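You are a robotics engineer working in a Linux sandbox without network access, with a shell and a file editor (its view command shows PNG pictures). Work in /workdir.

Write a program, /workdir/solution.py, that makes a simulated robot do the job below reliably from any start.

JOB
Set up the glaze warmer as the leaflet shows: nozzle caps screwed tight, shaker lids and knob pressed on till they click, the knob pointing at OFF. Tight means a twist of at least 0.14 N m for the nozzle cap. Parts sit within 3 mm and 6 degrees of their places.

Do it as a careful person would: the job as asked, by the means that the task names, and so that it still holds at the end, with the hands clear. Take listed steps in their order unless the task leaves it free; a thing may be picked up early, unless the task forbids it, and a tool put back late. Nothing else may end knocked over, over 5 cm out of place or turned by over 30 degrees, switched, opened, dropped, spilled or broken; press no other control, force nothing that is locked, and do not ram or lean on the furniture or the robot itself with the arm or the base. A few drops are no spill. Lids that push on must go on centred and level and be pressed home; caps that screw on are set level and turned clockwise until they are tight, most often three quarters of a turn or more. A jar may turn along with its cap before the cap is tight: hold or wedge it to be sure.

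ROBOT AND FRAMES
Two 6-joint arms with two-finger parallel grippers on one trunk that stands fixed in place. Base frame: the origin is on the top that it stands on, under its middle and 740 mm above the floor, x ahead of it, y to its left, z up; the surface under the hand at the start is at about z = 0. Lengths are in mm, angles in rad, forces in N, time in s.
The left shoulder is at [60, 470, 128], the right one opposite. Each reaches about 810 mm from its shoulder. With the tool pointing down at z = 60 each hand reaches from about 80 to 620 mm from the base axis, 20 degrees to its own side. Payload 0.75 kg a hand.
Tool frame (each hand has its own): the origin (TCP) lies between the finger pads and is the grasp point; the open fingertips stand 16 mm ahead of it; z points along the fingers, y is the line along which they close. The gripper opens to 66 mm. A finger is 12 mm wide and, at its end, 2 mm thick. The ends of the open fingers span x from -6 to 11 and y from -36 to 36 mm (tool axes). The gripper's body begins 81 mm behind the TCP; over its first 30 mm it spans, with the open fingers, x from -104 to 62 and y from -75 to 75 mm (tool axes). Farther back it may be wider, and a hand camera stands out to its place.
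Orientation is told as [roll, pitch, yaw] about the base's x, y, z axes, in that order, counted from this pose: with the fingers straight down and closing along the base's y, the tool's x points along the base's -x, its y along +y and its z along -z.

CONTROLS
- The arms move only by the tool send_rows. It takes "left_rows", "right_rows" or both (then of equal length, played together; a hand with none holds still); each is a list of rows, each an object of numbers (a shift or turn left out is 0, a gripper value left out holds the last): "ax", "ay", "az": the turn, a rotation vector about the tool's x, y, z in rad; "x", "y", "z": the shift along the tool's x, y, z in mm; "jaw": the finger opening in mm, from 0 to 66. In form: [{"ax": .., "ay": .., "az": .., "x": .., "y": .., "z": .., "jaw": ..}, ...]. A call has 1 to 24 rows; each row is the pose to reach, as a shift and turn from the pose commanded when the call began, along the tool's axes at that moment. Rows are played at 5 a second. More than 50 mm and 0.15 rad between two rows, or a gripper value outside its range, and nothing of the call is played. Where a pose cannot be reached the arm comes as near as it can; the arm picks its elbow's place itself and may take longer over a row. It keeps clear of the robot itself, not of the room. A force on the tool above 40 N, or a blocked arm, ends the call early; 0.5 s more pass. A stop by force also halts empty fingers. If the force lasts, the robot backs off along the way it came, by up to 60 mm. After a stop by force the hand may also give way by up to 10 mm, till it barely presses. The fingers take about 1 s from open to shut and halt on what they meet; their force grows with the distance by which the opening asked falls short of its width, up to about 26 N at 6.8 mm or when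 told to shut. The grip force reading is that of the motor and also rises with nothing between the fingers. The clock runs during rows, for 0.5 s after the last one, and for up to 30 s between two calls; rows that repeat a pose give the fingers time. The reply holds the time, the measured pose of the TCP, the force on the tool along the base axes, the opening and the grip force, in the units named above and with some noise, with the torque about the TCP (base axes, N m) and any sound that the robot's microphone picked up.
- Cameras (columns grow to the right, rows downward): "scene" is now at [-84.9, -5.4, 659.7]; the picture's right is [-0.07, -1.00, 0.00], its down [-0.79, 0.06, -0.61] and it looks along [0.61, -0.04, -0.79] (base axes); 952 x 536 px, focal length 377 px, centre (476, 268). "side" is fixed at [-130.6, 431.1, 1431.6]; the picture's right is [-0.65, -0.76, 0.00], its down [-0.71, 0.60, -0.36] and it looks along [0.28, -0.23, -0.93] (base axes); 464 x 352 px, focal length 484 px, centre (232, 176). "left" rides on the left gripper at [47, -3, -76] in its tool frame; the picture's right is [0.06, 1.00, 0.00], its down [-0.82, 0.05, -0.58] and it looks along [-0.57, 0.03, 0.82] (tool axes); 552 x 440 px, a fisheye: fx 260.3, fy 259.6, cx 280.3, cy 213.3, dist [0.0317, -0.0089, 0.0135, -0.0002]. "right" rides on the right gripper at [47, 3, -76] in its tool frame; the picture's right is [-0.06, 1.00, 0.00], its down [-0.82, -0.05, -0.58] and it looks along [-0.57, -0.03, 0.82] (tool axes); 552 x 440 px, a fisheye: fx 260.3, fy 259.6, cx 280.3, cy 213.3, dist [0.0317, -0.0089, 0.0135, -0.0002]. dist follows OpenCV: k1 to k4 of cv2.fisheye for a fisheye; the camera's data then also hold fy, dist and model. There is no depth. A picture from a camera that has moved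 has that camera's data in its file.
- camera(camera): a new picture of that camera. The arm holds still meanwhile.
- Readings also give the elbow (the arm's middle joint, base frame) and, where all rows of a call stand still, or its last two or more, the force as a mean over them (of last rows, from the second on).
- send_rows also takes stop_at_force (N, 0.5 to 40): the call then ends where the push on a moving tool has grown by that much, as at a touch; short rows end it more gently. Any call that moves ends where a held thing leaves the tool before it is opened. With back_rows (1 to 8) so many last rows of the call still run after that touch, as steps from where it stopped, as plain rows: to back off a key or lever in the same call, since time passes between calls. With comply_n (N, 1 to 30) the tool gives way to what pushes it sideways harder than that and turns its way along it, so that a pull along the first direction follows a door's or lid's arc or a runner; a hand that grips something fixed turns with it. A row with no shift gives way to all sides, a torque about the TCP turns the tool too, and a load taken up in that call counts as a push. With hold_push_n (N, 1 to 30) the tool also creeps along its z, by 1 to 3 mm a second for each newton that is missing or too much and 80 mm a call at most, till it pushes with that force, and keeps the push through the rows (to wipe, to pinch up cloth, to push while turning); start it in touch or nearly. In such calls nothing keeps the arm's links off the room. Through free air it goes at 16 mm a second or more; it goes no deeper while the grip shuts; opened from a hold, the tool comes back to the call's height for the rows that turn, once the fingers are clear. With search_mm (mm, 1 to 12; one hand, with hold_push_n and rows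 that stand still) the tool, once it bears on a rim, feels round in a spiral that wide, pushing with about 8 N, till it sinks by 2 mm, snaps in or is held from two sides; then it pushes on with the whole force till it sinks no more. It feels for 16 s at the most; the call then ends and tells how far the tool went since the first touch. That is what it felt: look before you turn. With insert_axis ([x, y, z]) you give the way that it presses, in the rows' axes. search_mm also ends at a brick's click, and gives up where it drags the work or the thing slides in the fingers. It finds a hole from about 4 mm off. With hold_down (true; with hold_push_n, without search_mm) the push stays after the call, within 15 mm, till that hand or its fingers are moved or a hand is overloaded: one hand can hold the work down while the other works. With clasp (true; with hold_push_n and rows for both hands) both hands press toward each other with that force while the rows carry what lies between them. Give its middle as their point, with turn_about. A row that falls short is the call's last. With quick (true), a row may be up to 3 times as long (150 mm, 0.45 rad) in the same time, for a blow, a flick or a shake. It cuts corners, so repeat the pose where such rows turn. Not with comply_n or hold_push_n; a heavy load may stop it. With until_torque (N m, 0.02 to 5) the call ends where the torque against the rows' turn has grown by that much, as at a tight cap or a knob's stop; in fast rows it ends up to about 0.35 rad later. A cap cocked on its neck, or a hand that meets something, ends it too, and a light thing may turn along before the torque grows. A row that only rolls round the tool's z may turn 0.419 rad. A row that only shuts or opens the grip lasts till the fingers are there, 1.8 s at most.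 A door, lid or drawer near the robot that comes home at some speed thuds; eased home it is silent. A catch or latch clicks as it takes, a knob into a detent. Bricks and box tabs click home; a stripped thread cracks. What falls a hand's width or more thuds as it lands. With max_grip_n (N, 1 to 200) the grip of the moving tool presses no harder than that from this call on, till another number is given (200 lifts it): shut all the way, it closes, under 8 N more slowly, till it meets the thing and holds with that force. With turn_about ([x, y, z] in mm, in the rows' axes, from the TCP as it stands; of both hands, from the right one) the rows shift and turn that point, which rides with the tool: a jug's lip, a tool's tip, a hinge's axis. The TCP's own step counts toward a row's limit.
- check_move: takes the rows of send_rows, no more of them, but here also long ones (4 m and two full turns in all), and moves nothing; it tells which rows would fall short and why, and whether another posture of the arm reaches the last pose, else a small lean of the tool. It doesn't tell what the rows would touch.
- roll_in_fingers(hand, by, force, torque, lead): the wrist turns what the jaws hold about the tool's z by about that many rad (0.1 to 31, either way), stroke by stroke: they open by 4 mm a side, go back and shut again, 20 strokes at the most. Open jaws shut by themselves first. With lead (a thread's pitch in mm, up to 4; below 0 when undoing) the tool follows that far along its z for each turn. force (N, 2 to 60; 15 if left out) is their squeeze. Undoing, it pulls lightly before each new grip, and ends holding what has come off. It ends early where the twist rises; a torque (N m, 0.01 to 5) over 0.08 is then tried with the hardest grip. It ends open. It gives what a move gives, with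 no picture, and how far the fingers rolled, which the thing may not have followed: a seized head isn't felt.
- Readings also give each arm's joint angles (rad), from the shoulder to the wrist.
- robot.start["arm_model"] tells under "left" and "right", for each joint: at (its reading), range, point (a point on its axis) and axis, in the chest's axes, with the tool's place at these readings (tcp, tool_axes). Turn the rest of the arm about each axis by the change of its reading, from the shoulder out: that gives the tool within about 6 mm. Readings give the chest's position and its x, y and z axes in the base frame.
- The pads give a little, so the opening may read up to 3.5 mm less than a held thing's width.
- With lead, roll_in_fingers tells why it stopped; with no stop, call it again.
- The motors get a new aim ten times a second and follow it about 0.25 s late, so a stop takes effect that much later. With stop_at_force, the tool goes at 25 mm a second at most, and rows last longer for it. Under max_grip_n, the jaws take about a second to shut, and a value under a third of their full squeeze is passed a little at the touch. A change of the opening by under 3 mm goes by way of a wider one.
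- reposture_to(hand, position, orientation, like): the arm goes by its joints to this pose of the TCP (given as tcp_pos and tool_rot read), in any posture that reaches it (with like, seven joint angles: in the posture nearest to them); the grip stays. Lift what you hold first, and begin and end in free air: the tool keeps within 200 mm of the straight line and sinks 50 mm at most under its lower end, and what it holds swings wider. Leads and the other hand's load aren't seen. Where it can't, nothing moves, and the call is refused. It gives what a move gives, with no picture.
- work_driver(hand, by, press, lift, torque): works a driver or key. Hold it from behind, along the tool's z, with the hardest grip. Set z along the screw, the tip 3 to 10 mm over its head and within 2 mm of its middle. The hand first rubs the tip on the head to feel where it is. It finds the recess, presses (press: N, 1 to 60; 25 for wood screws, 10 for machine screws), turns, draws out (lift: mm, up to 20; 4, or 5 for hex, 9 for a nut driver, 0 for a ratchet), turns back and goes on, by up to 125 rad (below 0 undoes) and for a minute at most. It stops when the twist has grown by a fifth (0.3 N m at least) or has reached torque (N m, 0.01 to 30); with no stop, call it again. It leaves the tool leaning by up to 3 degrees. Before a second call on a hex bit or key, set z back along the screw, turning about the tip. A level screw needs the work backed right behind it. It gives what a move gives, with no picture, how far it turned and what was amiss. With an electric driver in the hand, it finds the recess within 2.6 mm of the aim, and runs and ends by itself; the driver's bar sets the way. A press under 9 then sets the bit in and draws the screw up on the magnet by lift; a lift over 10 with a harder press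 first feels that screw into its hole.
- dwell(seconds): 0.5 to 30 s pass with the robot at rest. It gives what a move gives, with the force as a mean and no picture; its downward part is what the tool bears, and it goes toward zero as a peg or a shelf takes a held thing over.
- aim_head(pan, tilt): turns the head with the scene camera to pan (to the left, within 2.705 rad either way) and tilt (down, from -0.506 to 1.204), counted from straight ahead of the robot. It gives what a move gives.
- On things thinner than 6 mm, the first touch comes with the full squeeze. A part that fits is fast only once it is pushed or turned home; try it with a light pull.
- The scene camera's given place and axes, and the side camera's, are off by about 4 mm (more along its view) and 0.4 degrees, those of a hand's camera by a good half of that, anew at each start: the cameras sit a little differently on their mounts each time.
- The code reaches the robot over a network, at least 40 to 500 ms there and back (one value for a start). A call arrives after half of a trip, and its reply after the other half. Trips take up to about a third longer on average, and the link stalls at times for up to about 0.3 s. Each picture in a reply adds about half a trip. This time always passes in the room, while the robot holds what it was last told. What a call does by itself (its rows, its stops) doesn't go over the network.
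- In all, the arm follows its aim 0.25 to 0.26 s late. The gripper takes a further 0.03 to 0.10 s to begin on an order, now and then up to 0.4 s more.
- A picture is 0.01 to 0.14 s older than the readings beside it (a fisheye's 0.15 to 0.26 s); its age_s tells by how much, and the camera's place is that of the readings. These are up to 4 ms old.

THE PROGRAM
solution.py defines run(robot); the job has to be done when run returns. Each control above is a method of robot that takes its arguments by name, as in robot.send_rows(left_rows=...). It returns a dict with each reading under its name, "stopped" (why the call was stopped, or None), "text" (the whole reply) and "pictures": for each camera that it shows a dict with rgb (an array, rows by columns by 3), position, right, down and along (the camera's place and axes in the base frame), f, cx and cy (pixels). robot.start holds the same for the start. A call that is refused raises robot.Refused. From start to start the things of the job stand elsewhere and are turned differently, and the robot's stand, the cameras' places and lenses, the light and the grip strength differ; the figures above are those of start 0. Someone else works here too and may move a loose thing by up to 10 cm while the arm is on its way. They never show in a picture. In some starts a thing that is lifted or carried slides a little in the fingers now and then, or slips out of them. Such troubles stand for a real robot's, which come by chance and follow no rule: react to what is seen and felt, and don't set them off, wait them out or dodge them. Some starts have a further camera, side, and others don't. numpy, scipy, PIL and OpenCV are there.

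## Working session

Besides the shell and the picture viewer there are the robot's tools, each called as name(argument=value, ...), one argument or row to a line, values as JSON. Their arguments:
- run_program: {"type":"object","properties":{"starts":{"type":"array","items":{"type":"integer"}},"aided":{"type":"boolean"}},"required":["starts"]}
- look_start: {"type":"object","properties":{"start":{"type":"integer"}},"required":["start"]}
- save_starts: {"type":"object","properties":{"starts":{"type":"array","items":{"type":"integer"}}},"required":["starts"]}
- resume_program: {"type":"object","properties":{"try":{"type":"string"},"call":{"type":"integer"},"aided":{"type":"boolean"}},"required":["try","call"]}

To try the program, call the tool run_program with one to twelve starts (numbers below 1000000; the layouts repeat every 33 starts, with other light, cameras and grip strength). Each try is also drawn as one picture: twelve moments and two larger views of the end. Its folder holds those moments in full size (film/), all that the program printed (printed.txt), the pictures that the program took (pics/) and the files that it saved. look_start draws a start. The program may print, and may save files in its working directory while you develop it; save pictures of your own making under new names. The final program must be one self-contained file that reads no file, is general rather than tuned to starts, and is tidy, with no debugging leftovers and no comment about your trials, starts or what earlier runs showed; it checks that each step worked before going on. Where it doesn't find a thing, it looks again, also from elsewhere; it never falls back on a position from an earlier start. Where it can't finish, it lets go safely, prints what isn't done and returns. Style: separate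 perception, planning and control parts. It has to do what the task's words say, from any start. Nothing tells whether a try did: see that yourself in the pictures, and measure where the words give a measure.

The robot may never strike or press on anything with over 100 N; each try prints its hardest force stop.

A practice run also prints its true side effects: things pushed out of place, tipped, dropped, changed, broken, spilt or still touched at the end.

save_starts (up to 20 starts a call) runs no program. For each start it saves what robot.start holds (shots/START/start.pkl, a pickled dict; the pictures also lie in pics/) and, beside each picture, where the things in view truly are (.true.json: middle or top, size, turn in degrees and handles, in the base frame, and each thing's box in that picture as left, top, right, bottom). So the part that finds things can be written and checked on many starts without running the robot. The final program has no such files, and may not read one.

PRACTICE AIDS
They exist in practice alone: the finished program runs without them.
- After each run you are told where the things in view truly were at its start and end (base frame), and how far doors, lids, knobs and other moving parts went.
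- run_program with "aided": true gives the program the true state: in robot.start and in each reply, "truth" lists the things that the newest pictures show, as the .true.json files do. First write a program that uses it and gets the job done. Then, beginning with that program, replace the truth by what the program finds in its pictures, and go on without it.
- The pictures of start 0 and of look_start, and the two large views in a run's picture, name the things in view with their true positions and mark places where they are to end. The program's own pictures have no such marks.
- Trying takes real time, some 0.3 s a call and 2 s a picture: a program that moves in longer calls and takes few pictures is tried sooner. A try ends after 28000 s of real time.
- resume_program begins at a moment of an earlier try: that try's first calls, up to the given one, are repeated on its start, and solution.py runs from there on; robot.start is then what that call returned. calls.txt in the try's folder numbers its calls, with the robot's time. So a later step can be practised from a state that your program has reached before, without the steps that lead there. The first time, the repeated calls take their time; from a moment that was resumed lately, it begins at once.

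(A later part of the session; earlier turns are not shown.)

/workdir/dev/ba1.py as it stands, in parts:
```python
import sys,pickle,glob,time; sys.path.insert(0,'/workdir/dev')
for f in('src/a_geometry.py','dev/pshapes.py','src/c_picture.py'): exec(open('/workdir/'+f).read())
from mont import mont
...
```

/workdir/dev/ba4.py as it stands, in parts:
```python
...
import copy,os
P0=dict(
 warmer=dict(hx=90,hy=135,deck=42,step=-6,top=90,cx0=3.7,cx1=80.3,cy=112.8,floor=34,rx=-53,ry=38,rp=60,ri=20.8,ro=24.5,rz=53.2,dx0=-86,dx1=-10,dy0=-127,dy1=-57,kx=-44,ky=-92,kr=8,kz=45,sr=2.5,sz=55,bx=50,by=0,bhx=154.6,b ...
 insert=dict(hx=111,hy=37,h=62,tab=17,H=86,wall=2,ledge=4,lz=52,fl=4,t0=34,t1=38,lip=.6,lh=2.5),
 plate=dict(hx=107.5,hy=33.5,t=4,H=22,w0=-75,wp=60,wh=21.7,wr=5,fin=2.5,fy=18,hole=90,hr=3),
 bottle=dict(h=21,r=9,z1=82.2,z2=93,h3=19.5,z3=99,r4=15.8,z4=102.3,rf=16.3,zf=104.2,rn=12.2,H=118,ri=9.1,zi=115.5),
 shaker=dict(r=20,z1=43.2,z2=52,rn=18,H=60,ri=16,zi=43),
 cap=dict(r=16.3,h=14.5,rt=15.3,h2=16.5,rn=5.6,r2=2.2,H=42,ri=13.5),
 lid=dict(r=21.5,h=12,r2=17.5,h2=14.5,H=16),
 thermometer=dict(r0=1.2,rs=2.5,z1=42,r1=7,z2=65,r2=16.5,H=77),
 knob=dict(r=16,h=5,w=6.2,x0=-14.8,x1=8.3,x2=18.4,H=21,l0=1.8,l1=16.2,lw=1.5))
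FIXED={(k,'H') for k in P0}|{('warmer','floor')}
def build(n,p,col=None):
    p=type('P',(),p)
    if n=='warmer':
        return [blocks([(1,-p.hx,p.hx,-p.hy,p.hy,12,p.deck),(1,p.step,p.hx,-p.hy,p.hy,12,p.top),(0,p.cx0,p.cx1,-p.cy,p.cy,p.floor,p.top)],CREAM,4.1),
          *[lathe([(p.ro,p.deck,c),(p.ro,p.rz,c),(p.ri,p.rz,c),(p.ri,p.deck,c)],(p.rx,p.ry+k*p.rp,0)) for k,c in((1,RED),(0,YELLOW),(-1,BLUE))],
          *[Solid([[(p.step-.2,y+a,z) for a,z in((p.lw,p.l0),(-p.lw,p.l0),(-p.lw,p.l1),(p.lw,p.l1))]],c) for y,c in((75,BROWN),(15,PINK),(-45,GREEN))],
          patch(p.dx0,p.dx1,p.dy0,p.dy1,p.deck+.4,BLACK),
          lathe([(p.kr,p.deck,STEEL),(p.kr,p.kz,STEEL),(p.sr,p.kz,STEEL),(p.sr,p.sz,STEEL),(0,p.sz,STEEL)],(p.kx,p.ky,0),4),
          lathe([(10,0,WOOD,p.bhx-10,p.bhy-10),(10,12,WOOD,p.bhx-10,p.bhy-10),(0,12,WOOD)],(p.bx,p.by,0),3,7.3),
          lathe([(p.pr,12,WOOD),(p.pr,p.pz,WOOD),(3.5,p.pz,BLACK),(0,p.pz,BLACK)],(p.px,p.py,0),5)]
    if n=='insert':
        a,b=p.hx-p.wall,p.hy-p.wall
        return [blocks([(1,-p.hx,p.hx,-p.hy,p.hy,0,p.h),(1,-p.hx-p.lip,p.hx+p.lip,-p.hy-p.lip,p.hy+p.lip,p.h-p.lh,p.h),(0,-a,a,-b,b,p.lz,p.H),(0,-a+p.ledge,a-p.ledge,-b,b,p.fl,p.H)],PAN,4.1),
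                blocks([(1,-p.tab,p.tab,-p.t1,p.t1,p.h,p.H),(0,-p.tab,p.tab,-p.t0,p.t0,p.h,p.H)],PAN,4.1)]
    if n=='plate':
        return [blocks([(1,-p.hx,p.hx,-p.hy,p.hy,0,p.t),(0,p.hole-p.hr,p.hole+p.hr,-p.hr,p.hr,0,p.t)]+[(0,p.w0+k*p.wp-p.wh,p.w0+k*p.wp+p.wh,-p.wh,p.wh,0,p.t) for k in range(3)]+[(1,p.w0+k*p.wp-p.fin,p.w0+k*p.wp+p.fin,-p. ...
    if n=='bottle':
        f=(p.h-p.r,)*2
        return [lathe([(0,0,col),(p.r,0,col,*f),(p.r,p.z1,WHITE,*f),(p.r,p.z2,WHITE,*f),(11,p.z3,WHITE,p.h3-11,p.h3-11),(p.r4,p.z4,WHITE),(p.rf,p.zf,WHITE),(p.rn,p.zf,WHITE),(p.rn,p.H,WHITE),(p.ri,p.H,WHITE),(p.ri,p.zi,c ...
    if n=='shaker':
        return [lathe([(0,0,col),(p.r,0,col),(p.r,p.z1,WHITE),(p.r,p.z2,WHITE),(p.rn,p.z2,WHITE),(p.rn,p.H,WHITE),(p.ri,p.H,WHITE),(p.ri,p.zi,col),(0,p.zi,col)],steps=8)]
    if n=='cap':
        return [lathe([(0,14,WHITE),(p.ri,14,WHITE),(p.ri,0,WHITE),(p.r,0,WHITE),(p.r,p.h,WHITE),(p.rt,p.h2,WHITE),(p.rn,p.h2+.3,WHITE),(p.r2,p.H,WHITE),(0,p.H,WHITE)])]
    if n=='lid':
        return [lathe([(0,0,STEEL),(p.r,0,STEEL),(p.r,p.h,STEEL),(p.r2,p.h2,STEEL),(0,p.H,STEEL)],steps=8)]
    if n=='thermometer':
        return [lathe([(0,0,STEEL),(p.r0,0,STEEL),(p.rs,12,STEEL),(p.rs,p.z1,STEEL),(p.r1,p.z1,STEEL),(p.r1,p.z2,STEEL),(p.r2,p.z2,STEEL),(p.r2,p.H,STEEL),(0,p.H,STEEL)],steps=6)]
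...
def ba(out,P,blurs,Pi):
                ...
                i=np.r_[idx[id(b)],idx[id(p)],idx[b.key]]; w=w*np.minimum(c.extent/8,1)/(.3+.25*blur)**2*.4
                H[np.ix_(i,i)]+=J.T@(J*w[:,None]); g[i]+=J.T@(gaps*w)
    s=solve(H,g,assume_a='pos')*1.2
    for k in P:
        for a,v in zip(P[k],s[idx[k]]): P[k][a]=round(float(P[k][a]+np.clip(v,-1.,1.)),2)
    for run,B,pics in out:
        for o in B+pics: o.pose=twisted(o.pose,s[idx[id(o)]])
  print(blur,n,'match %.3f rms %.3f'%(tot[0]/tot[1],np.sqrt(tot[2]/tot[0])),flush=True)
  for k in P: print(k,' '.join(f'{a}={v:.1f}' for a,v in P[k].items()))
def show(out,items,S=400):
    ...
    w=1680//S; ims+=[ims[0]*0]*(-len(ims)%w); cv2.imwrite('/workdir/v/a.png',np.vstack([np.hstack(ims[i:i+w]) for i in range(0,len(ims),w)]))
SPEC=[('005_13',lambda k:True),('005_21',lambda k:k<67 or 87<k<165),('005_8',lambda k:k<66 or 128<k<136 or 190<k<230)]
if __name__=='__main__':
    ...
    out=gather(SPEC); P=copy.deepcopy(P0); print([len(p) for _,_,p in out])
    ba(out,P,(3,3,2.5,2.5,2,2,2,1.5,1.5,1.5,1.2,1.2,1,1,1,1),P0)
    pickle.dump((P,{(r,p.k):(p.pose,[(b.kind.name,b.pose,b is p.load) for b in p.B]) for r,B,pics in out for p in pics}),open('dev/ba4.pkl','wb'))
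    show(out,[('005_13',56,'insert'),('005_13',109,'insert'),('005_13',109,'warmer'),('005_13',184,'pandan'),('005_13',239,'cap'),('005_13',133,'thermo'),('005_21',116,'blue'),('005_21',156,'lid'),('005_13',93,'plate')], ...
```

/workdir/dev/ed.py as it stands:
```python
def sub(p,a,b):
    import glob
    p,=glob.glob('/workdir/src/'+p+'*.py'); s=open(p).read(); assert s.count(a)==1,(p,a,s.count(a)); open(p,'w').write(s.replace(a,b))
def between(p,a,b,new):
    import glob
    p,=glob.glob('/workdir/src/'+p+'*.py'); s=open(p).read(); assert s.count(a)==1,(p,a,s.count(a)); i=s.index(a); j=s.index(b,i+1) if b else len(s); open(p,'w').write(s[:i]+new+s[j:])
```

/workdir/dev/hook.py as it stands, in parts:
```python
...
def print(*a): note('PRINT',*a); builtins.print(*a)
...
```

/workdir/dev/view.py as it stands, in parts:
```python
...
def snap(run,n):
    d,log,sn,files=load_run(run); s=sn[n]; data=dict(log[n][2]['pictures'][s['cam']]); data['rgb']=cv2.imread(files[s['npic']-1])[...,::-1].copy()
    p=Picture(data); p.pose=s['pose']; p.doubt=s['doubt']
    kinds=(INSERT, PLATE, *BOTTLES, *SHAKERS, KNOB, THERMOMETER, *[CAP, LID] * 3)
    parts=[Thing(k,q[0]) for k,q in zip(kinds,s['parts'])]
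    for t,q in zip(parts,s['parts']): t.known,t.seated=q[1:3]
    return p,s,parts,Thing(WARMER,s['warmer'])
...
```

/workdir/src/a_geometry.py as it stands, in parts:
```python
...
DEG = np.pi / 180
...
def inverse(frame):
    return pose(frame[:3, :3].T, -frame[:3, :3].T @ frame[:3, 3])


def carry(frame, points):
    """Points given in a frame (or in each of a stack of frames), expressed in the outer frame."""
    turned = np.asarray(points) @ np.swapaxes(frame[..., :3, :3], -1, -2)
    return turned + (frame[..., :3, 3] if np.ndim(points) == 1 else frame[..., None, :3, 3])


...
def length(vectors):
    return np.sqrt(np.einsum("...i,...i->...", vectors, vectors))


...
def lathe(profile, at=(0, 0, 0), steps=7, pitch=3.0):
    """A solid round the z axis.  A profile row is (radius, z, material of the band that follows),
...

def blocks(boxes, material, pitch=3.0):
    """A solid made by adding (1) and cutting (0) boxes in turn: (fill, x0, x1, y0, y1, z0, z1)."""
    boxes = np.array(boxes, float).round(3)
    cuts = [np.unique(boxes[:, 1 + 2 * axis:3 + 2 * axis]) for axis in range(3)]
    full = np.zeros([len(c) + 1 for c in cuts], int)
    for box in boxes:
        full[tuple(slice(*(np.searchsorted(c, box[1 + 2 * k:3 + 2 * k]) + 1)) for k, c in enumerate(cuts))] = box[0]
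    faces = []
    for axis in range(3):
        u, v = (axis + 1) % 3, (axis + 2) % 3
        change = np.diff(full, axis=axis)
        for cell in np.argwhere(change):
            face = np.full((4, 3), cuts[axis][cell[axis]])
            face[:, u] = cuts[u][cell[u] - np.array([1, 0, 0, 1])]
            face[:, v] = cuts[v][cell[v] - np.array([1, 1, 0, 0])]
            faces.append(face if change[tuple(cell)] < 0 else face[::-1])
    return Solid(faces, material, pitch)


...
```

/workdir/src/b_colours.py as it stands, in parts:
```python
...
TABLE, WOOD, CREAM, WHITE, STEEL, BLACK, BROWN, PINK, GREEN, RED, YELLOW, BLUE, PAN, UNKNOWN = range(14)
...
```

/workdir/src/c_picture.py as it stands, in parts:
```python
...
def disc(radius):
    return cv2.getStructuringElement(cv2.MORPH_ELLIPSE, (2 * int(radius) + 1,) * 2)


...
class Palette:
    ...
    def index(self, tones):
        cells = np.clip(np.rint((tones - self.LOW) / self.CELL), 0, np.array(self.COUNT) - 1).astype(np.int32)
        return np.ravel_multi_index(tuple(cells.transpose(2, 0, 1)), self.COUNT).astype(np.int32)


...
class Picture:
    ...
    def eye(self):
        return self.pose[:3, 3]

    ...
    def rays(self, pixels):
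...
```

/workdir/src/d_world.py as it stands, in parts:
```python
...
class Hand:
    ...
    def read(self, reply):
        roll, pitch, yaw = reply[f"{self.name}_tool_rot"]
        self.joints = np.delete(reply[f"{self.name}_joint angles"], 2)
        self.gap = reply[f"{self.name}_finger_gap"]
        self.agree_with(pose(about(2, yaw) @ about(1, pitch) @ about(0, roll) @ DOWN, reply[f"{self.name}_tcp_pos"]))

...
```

View /workdir/v/a.png

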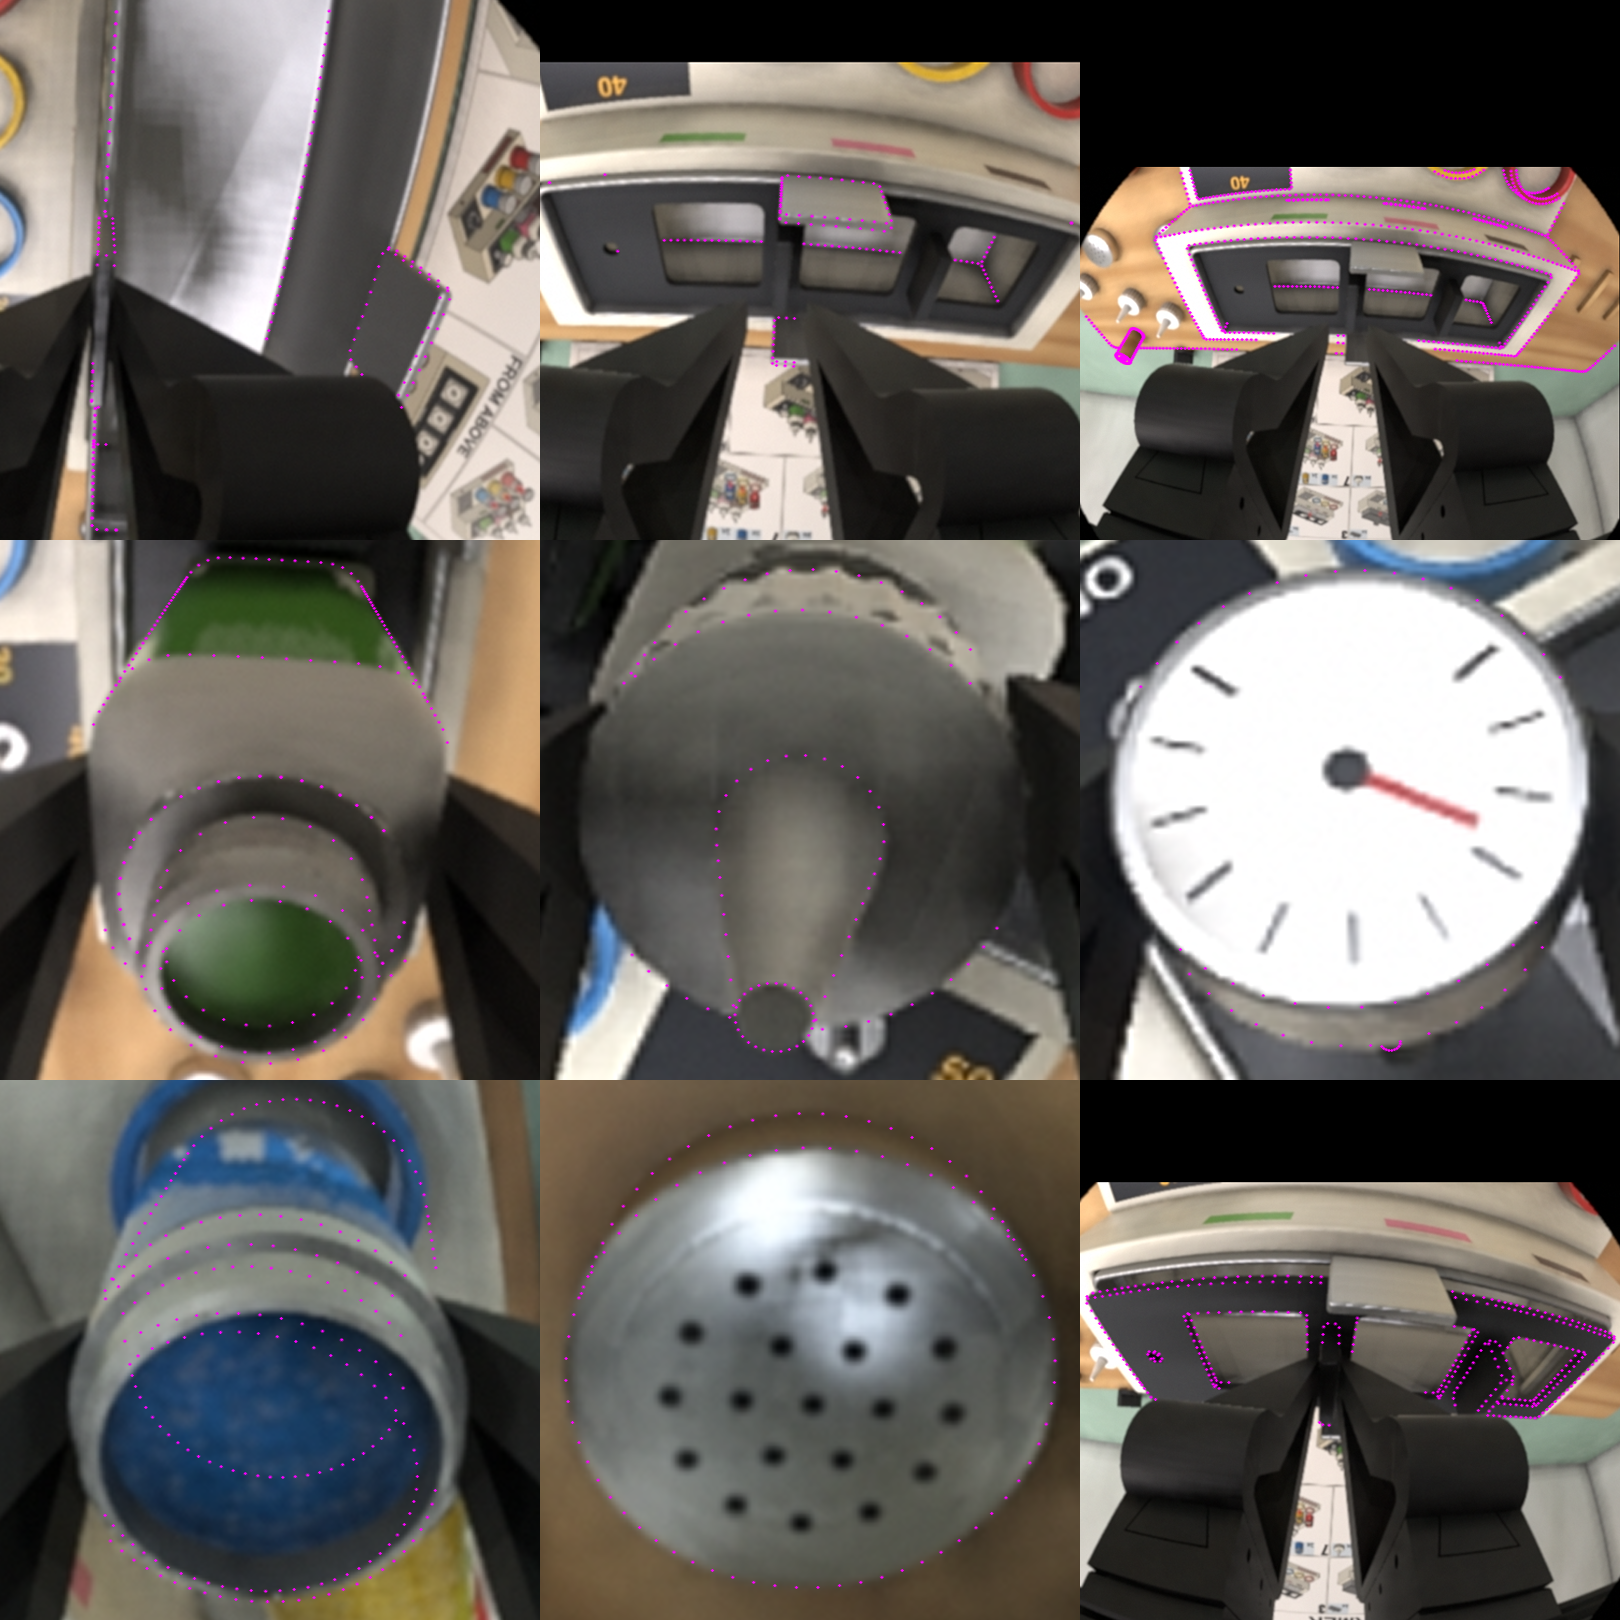

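```bash
cd /workdir; python3 - <<'E'
import sys; sys.path.insert(0,'dev')
from view import *
P,R=pickle.load(open('dev/ba4.pkl','rb'))
p=snap('005_13',109)[0]; p.pose=R['005_13',109][0]
r=p.rays(np.array([[303,72],[297,81],[382,70],[382,78],[470,76],[470,85],[548,87],[552,96]])/1.5-.17); print(p.eye+r*((-5.5-p.eye[0])/r[:,:1]))
# lid dots
for run,k in (('005_21',154),('005_21',156)):
    p=snap(run,k)[0]; p.pose=R[run,k][0]; T=min([b for n,b,l in R[run,k][1] if 'lid' in n],key=lambda b:length(b[:3,3]-p.eye))
    g=p.contrast[...,0]; d=cv2.GaussianBlur(g,(0,0),1.2)/cv2.GaussianBlur(g,(0,0),3); m=(d==cv2.erode(d,disc(3)))&(d<.85); u=np.argwhere(m)[:,::-1].astype(float)
    e=carry(inverse(T),p.eye); r=p.rays(u)@T[:3,:3]; q=e+r*((16-e[2])/r[:,2:]); q=q[length(q[:,:2])<18]; print(np.sort(length(q[:,:2]))); print(np.sort(np.degrees(np.arctan2(q[:,1],q[:,0]))%30))
E
python3 - <<'E'
s=open('/workdir/dev/ba4.py').read()
s=s.replace("hx=111,hy=37,h=62,tab=17,H=86,wall=2,ledge=4,lz=52,fl=4,t0=34,t1=38,lip=.6,lh=2.5","hx=111,hy=37.3,h=61,tab=17,H=86,wall=2,ledge=4,lz=52,fl=2,t0=34.6,t1=37.8")
s=s.replace("(1,-p.hx-p.lip,p.hx+p.lip,-p.hy-p.lip,p.hy+p.lip,p.h-p.lh,p.h),","")
s=s.replace("{('warmer','floor')}","{('warmer','floor'),('insert','lz'),('insert','ledge'),('lid','h2'),('lid','r2')}")
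s=s.replace("l0=58,l1=66","l0=65,l1=73").replace("deck=42,step=-6,top=90","deck=43,step=-6,top=91").replace("rz=53.2","rz=54.4")
s=s.replace("lambda k:k<67 or 87<k<165","lambda k:k<33 or 87<k<92 or 150<k<160").replace("r4=15.8,z4=102.3,rf=16.3,zf=104.2,rn=12.2","r4=15,z4=103,rf=15.6,zf=105.5,rn=11.5")
open('/workdir/dev/ba4.py','w').write(s.replace("('005_21',116,'blue')","('005_21',90,'blue')").replace("('005_13',239,'cap'),('005_13',133,'thermo')","('005_8',26,'insert'),('005_8',65,'insert')").replace("('005_21',156,'lid')","('005_13',195,'pandan')"))
E
time OMP_NUM_THREADS=2 python3 dev/ba4.py
```

```text
[[ -5.5  -58.39  79.84]
 [ -5.5  -58.32  88.31]
 [ -5.5  -30.03  78.83]
 [ -5.5  -29.26  86.6 ]
 [ -5.5    0.97  79.31]
 [ -5.5    0.31  87.94]
 [ -5.5   29.76  79.45]
 [ -5.5   29.31  87.59]]
[ 0.14  5.48  6.    6.02  6.06  6.23  6.33 11.55 11.74 11.81 11.86 11.91 11.92 11.97 12.01 12.06 12.11 12.17 12.36]
[ 0.58  3.6  23.19 23.36 23.66 24.09 25.   25.62 26.28 26.62 26.63 26.63 26.79 26.9  27.02 27.16 27.27 27.57 28.18]
[ 0.15  5.76  5.89  5.95  5.98  6.01  6.19 11.9  11.92 11.95 12.01 12.02 12.04 12.07 12.11 12.12 12.17 12.2  12.22 15.59]
[15.83 24.98 25.58 25.62 25.75 25.82 26.01 26.02 26.15 26.16 26.18 26.35 26.39 26.41 26.56 26.73 26.98 27.06 27.12 28.05]
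[61, 15, 28]
1 1394 match 0.744 rms 0.529
warmer hx=89.5 hy=133.9 deck=43.5 step=-5.1 top=91.4 cx0=3.5 cx1=81.0 cy=113.4 floor=34.0 rx=-53.2 ry=38.1 rp=60.0 ri=20.8 ro=24.5 rz=54.8 dx0=-85.8 dx1=-9.3 dy0=-126.3 dy1=-57.2 kx=-44.1 ky=-91.8 kr=7.8 kz=45.6 sr=2.4 sz=56.1 bx=50.1 by=1.4 bhx=154.6 bhy=420.7 px=170.2 py=-329.8 pr=11.9 pz=58.2 lw=7.3 l0=56.6 l1=80.1
insert hx=110.3 hy=35.9 h=60.4 tab=16.7 H=86.0 wall=-1.2 ledge=4.0 lz=52.0 fl=0.5 t0=34.7 t1=37.6
plate hx=107.4 hy=33.1 t=3.5 H=22.0 w0=-74.6 wp=59.6 wh=21.6 wr=5.0 fin=2.5 fy=17.5 hole=88.5 hr=3.0
bottle h=20.9 r=9.2 z1=83.4 z2=92.5 h3=18.9 z3=99.7 r4=15.4 z4=105.9 rf=15.2 zf=105.4 rn=9.4 H=118.0 ri=9.4 zi=114.4
shaker r=19.8 z1=44.9 z2=52.3 rn=17.9 H=60.0 ri=15.9 zi=44.6
cap r=16.0 h=14.8 rt=15.9 h2=15.9 rn=5.9 r2=2.0 H=42.0 ri=13.5
lid r=21.5 h=13.2 r2=17.5 h2=14.5 H=16.0
thermometer r0=1.3 rs=2.4 z1=42.2 r1=6.9 z2=66.3 r2=15.9 H=77.0
knob r=16.0 h=5.2 w=6.0 x0=-15.2 x1=8.9 x2=18.4 H=21.0 l0=1.6 l1=16.0 lw=1.7
real	2m2.012s
user	2m20.888s
sys	0m0.751s
```

View /workdir/v/a.png

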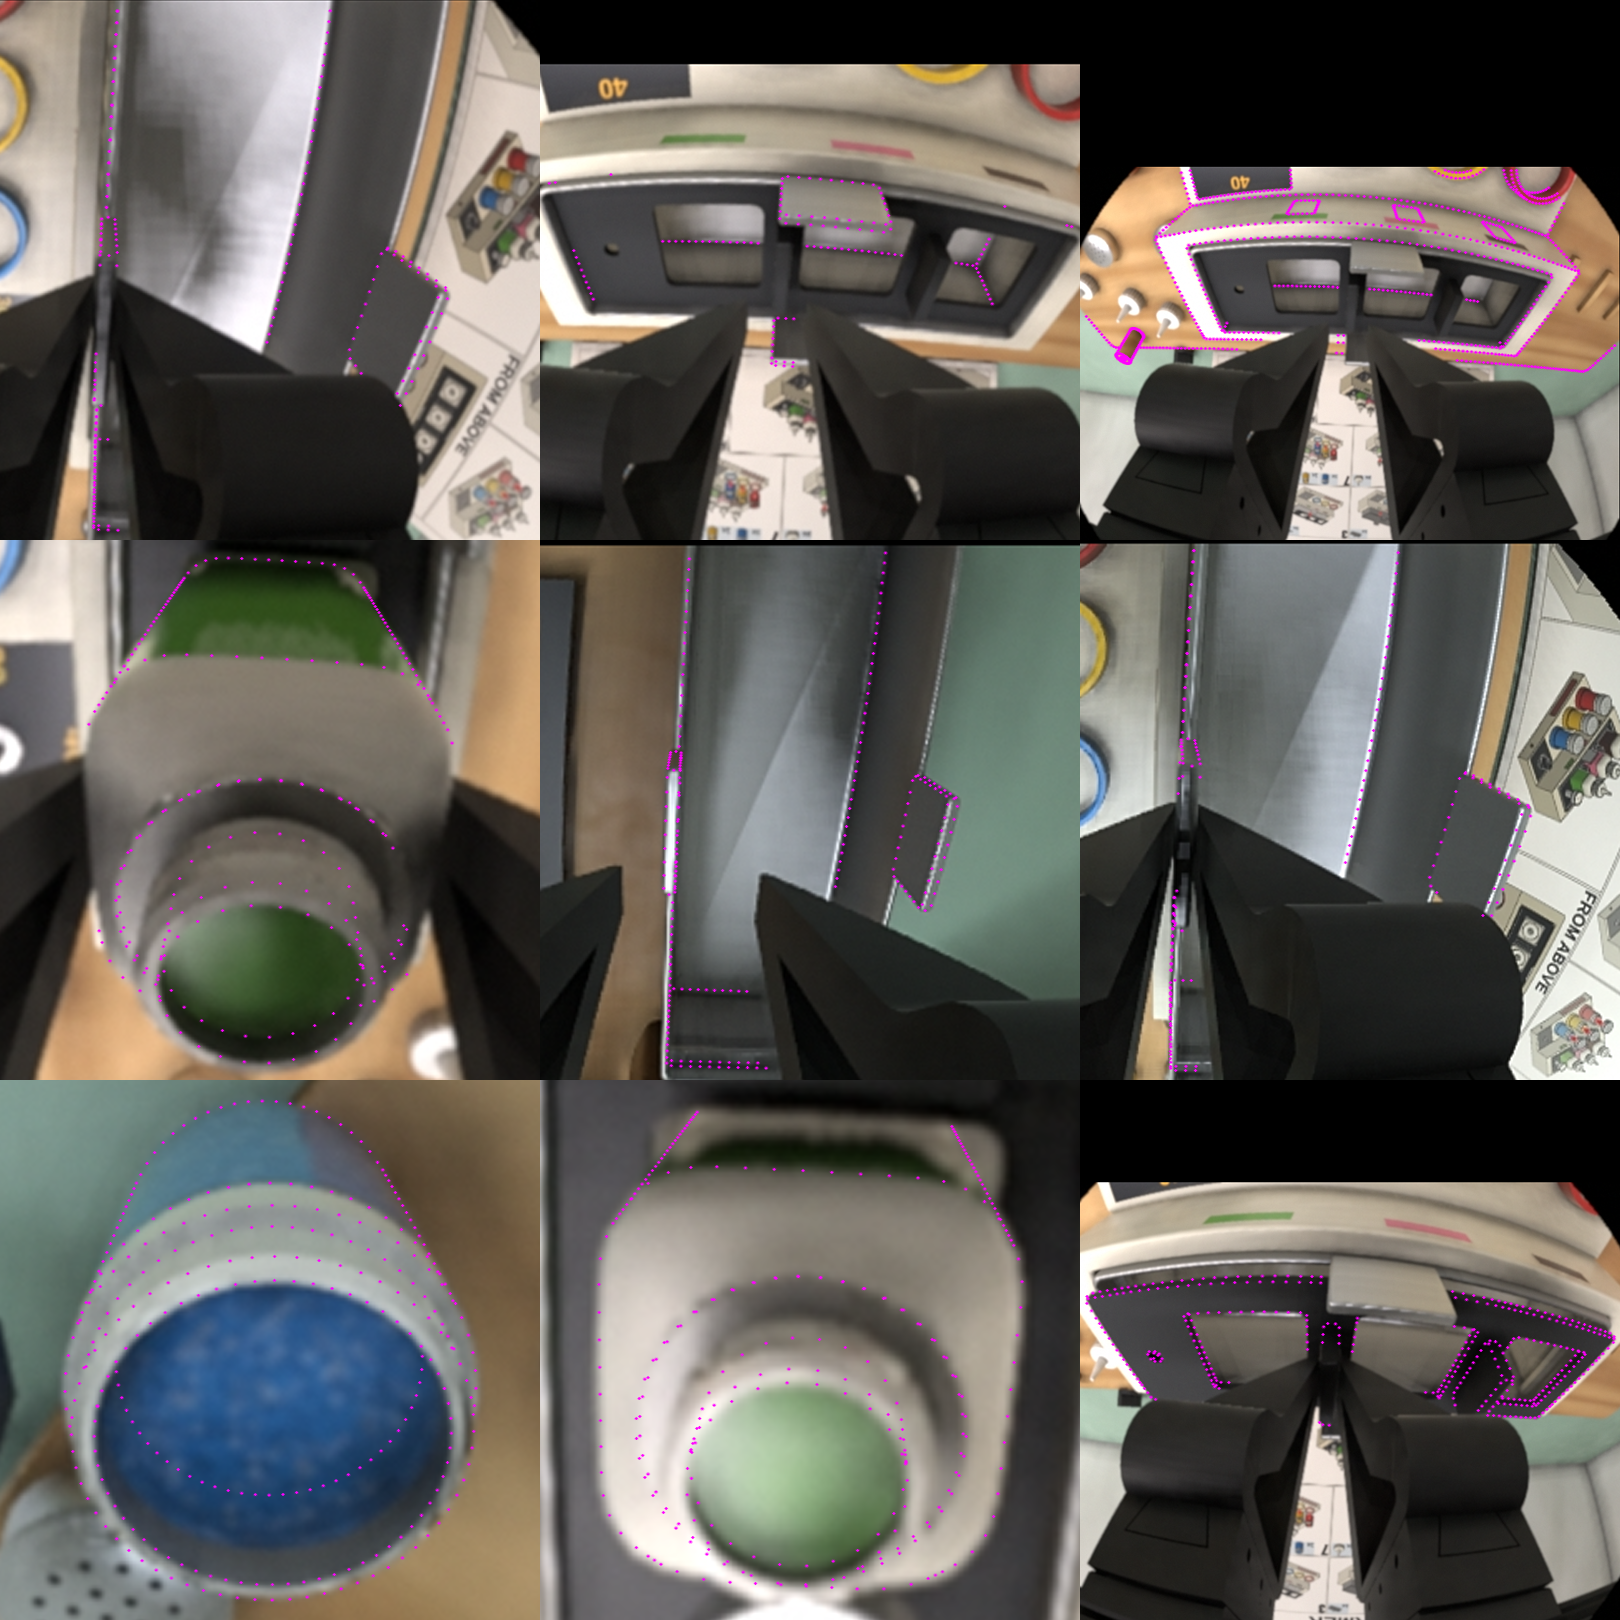

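```bash
cd /workdir; python3 - <<'E'
import sys; sys.path.insert(0,'dev')
from ed import *
sub('a_geometry','''def blocks(boxes''','''def arc(radius, z, size, first, last, *rest):
    """Profile rows for a lathe round the point (radius, z), from one angle to another in degrees."""
    return [(radius + size * np.cos(angle * DEG), z + size * np.sin(angle * DEG), *rest)
            for angle in range(first, last + 1, 45)]


def blocks(boxes''')
s=open('/workdir/dev/ba4.py').read()
a=s.index("P0=dict("); b=s.index("def build")
s=s[:a]+'''P0=dict(
 warmer=dict(hx=90,hy=135,deck=44,step=-6,top=92,f=3,g=1.5,cx=39,cy=113.5,floor=34,rx=-53,ry=38,rp=60,ri=20.8,ro=24.5,rz=55,dx0=-86,dx1=-9.5,dy0=-126.5,dy1=-57,kx=-44,ky=-92,kr=8,kz=45.6,sr=2.5,sz=56,bx=50,by=0,bhx=154.6,bhy=419.6,px=170,py=-330,pr=12,pz=58,lw=14.5,l0=79.3,l1=87.6),
 insert=dict(hx=111.5,hy=38,h=61,tab=17,H=86,w=1,fl=2,t=36.2,tr=1.7),
 plate=dict(hx=107.5,hy=33.5,t=4,H=22,w0=-75,wp=60,wh=21.7,fin=2.5,fy=18,hole=89,hr=3),
 bottle=dict(h=21,r=9,z1=83.4,z2=92.5,h3=19,z3=99,r4=15,z4=103,rf=15.5,zf=105.5,rn=11.7,H=118,w=1.1,zi=115.5),
 shaker=dict(r=20,z1=44.9,z2=52.3,rn=18,H=60,w=1,zi=50),
 cap=dict(r=16.1,h=14.8,rt=15.9,h2=16,rn=5.9,r2=2,H=42,ri=13.5),
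 lid=dict(r=21.5,h=13.2,r2=16.5,h2=16,H=16),
 thermometer=dict(r0=1.2,rs=2.5,z1=42,r1=7,z2=66,r2=16.2,H=77),
 knob=dict(r=16,h=5,w=6.1,x0=-15,x1=8.8,x2=18.4,H=21,l0=1.6,l1=16,lw=1.6))
FIXED={(k,'H') for k in P0}|{('warmer','floor'),('lid','h2'),('lid','r2'),('bottle','r4'),('bottle','z4'),('insert','hx'),('insert','hy')}
'''+s[b:]
a=s.index("        return [blocks([(1,-p.hx,p.hx,-p.hy,p.hy,12"); b=s.index("          *[lathe([(p.ro")
s=s[:a]+'''        m=(p.hx+p.step)/2; A=(CREAM,p.hx-p.f,p.hy-p.f); B=(CREAM,p.hx-m-p.f,p.hy-p.f); C=(CREAM,p.cx,p.cy)
        return [lathe([(p.f,12,*A),*arc(0,p.deck-p.f,p.f,0,90,*A),(0,p.deck,CREAM)],steps=2,pitch=4.1),
          lathe([(p.f,p.deck,*B),*arc(0,p.top-p.f,p.f,0,90,*B),*arc(p.g,p.top-p.g,p.g,90,180,*C),(0,p.deck,*C)],(m,0,0),2,4.1),
'''+s[b:]
a=s.index("        a,b=p.hx-p.wall"); b=s.index("    if n=='plate'")
s=s[:a]+'''        A=(PAN,p.hx-3,p.hy-3); B=(PAN,p.tab-p.tr,0)
        return [lathe([(0,0,PAN),(3,0,*A),*arc(3-p.w,p.h-p.w,p.w,0,180,*A),(3-2*p.w,p.fl,*A),(0,p.fl,PAN)],steps=2,pitch=4.1),
                *[lathe([(p.tr,p.h-1,*B),*arc(0,p.H-p.tr,p.tr,0,90,*B)],(0,y,0),2) for y in(-p.t,p.t)]]
'''+s[b:]
s=s.replace("(p.rn,p.H,WHITE),(p.ri,p.H,WHITE),(p.ri,p.zi,col)","*arc(p.rn-p.w,p.H-p.w,p.w,0,180,WHITE),(p.rn-2*p.w,p.zi,col)")
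s=s.replace("(3,3,2.5,2.5,2,2,2,1.5,1.5,1.5,1.2,1.2,1,1,1,1),P0)","(1.5,1.5,1.2,1.2,1,1,1,1,.8,.8),P0)").replace("    ba(out,P,(1.5","    F=FIXED; FIXED={(k,a) for k in P for a in P[k]}; ba(out,P,(3,3,2.5,2,2),P0); FIXED=F\n    ba(out,P,(1.5").replace("  for k in P: print(k,","  for k in P if blur<1 else (): print(k,")
open('/workdir/dev/ba4.py','w').write(s)
E
time OMP_NUM_THREADS=2 python3 dev/ba4.py
```

```text
[61, 15, 28]
2 1392 match 0.809 rms 0.740
0.8 1392 match 0.729 rms 0.474
warmer hx=89.7 hy=133.9 deck=43.9 step=-5.2 top=91.9 f=0.6 g=-0.0 cx=38.9 cy=113.5 floor=34.0 rx=-53.3 ry=38.4 rp=60.0 ri=20.7 ro=24.6 rz=54.9 dx0=-85.9 dx1=-9.5 dy0=-126.5 dy1=-57.0 kx=-44.3 ky=-91.9 kr=7.9 kz=45.5 sr=2.3 sz=56.2 bx=50.0 by=2.1 bhx=154.7 bhy=421.3 px=170.2 py=-329.9 pr=11.9 pz=58.2 lw=15.2 l0=80.3 l1=87.5
insert hx=111.5 hy=38.0 h=60.5 tab=17.4 H=86.0 w=1.0 fl=-0.7 t=36.2 tr=1.4
plate hx=107.4 hy=33.2 t=3.7 H=22.0 w0=-74.6 wp=59.7 wh=21.7 fin=2.6 fy=17.5 hole=88.6 hr=3.1
bottle h=21.1 r=9.9 z1=83.5 z2=91.6 h3=19.2 z3=99.1 r4=15.0 z4=103.0 rf=15.8 zf=106.0 rn=11.9 H=118.0 w=1.3 zi=114.4
shaker r=19.9 z1=44.4 z2=51.5 rn=17.9 H=60.0 w=1.0 zi=54.0
cap r=16.1 h=14.7 rt=15.9 h2=15.8 rn=6.0 r2=2.0 H=42.0 ri=13.5
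lid r=21.5 h=13.1 r2=16.5 h2=16.0 H=16.0
thermometer r0=1.2 rs=2.4 z1=42.2 r1=6.9 z2=66.6 r2=16.2 H=77.0
knob r=16.0 h=5.2 w=6.0 x0=-15.3 x1=9.4 x2=18.4 H=21.0 l0=1.4 l1=15.9 lw=1.7
real	2m19.339s
user	2m23.733s
sys	0m0.745s
```

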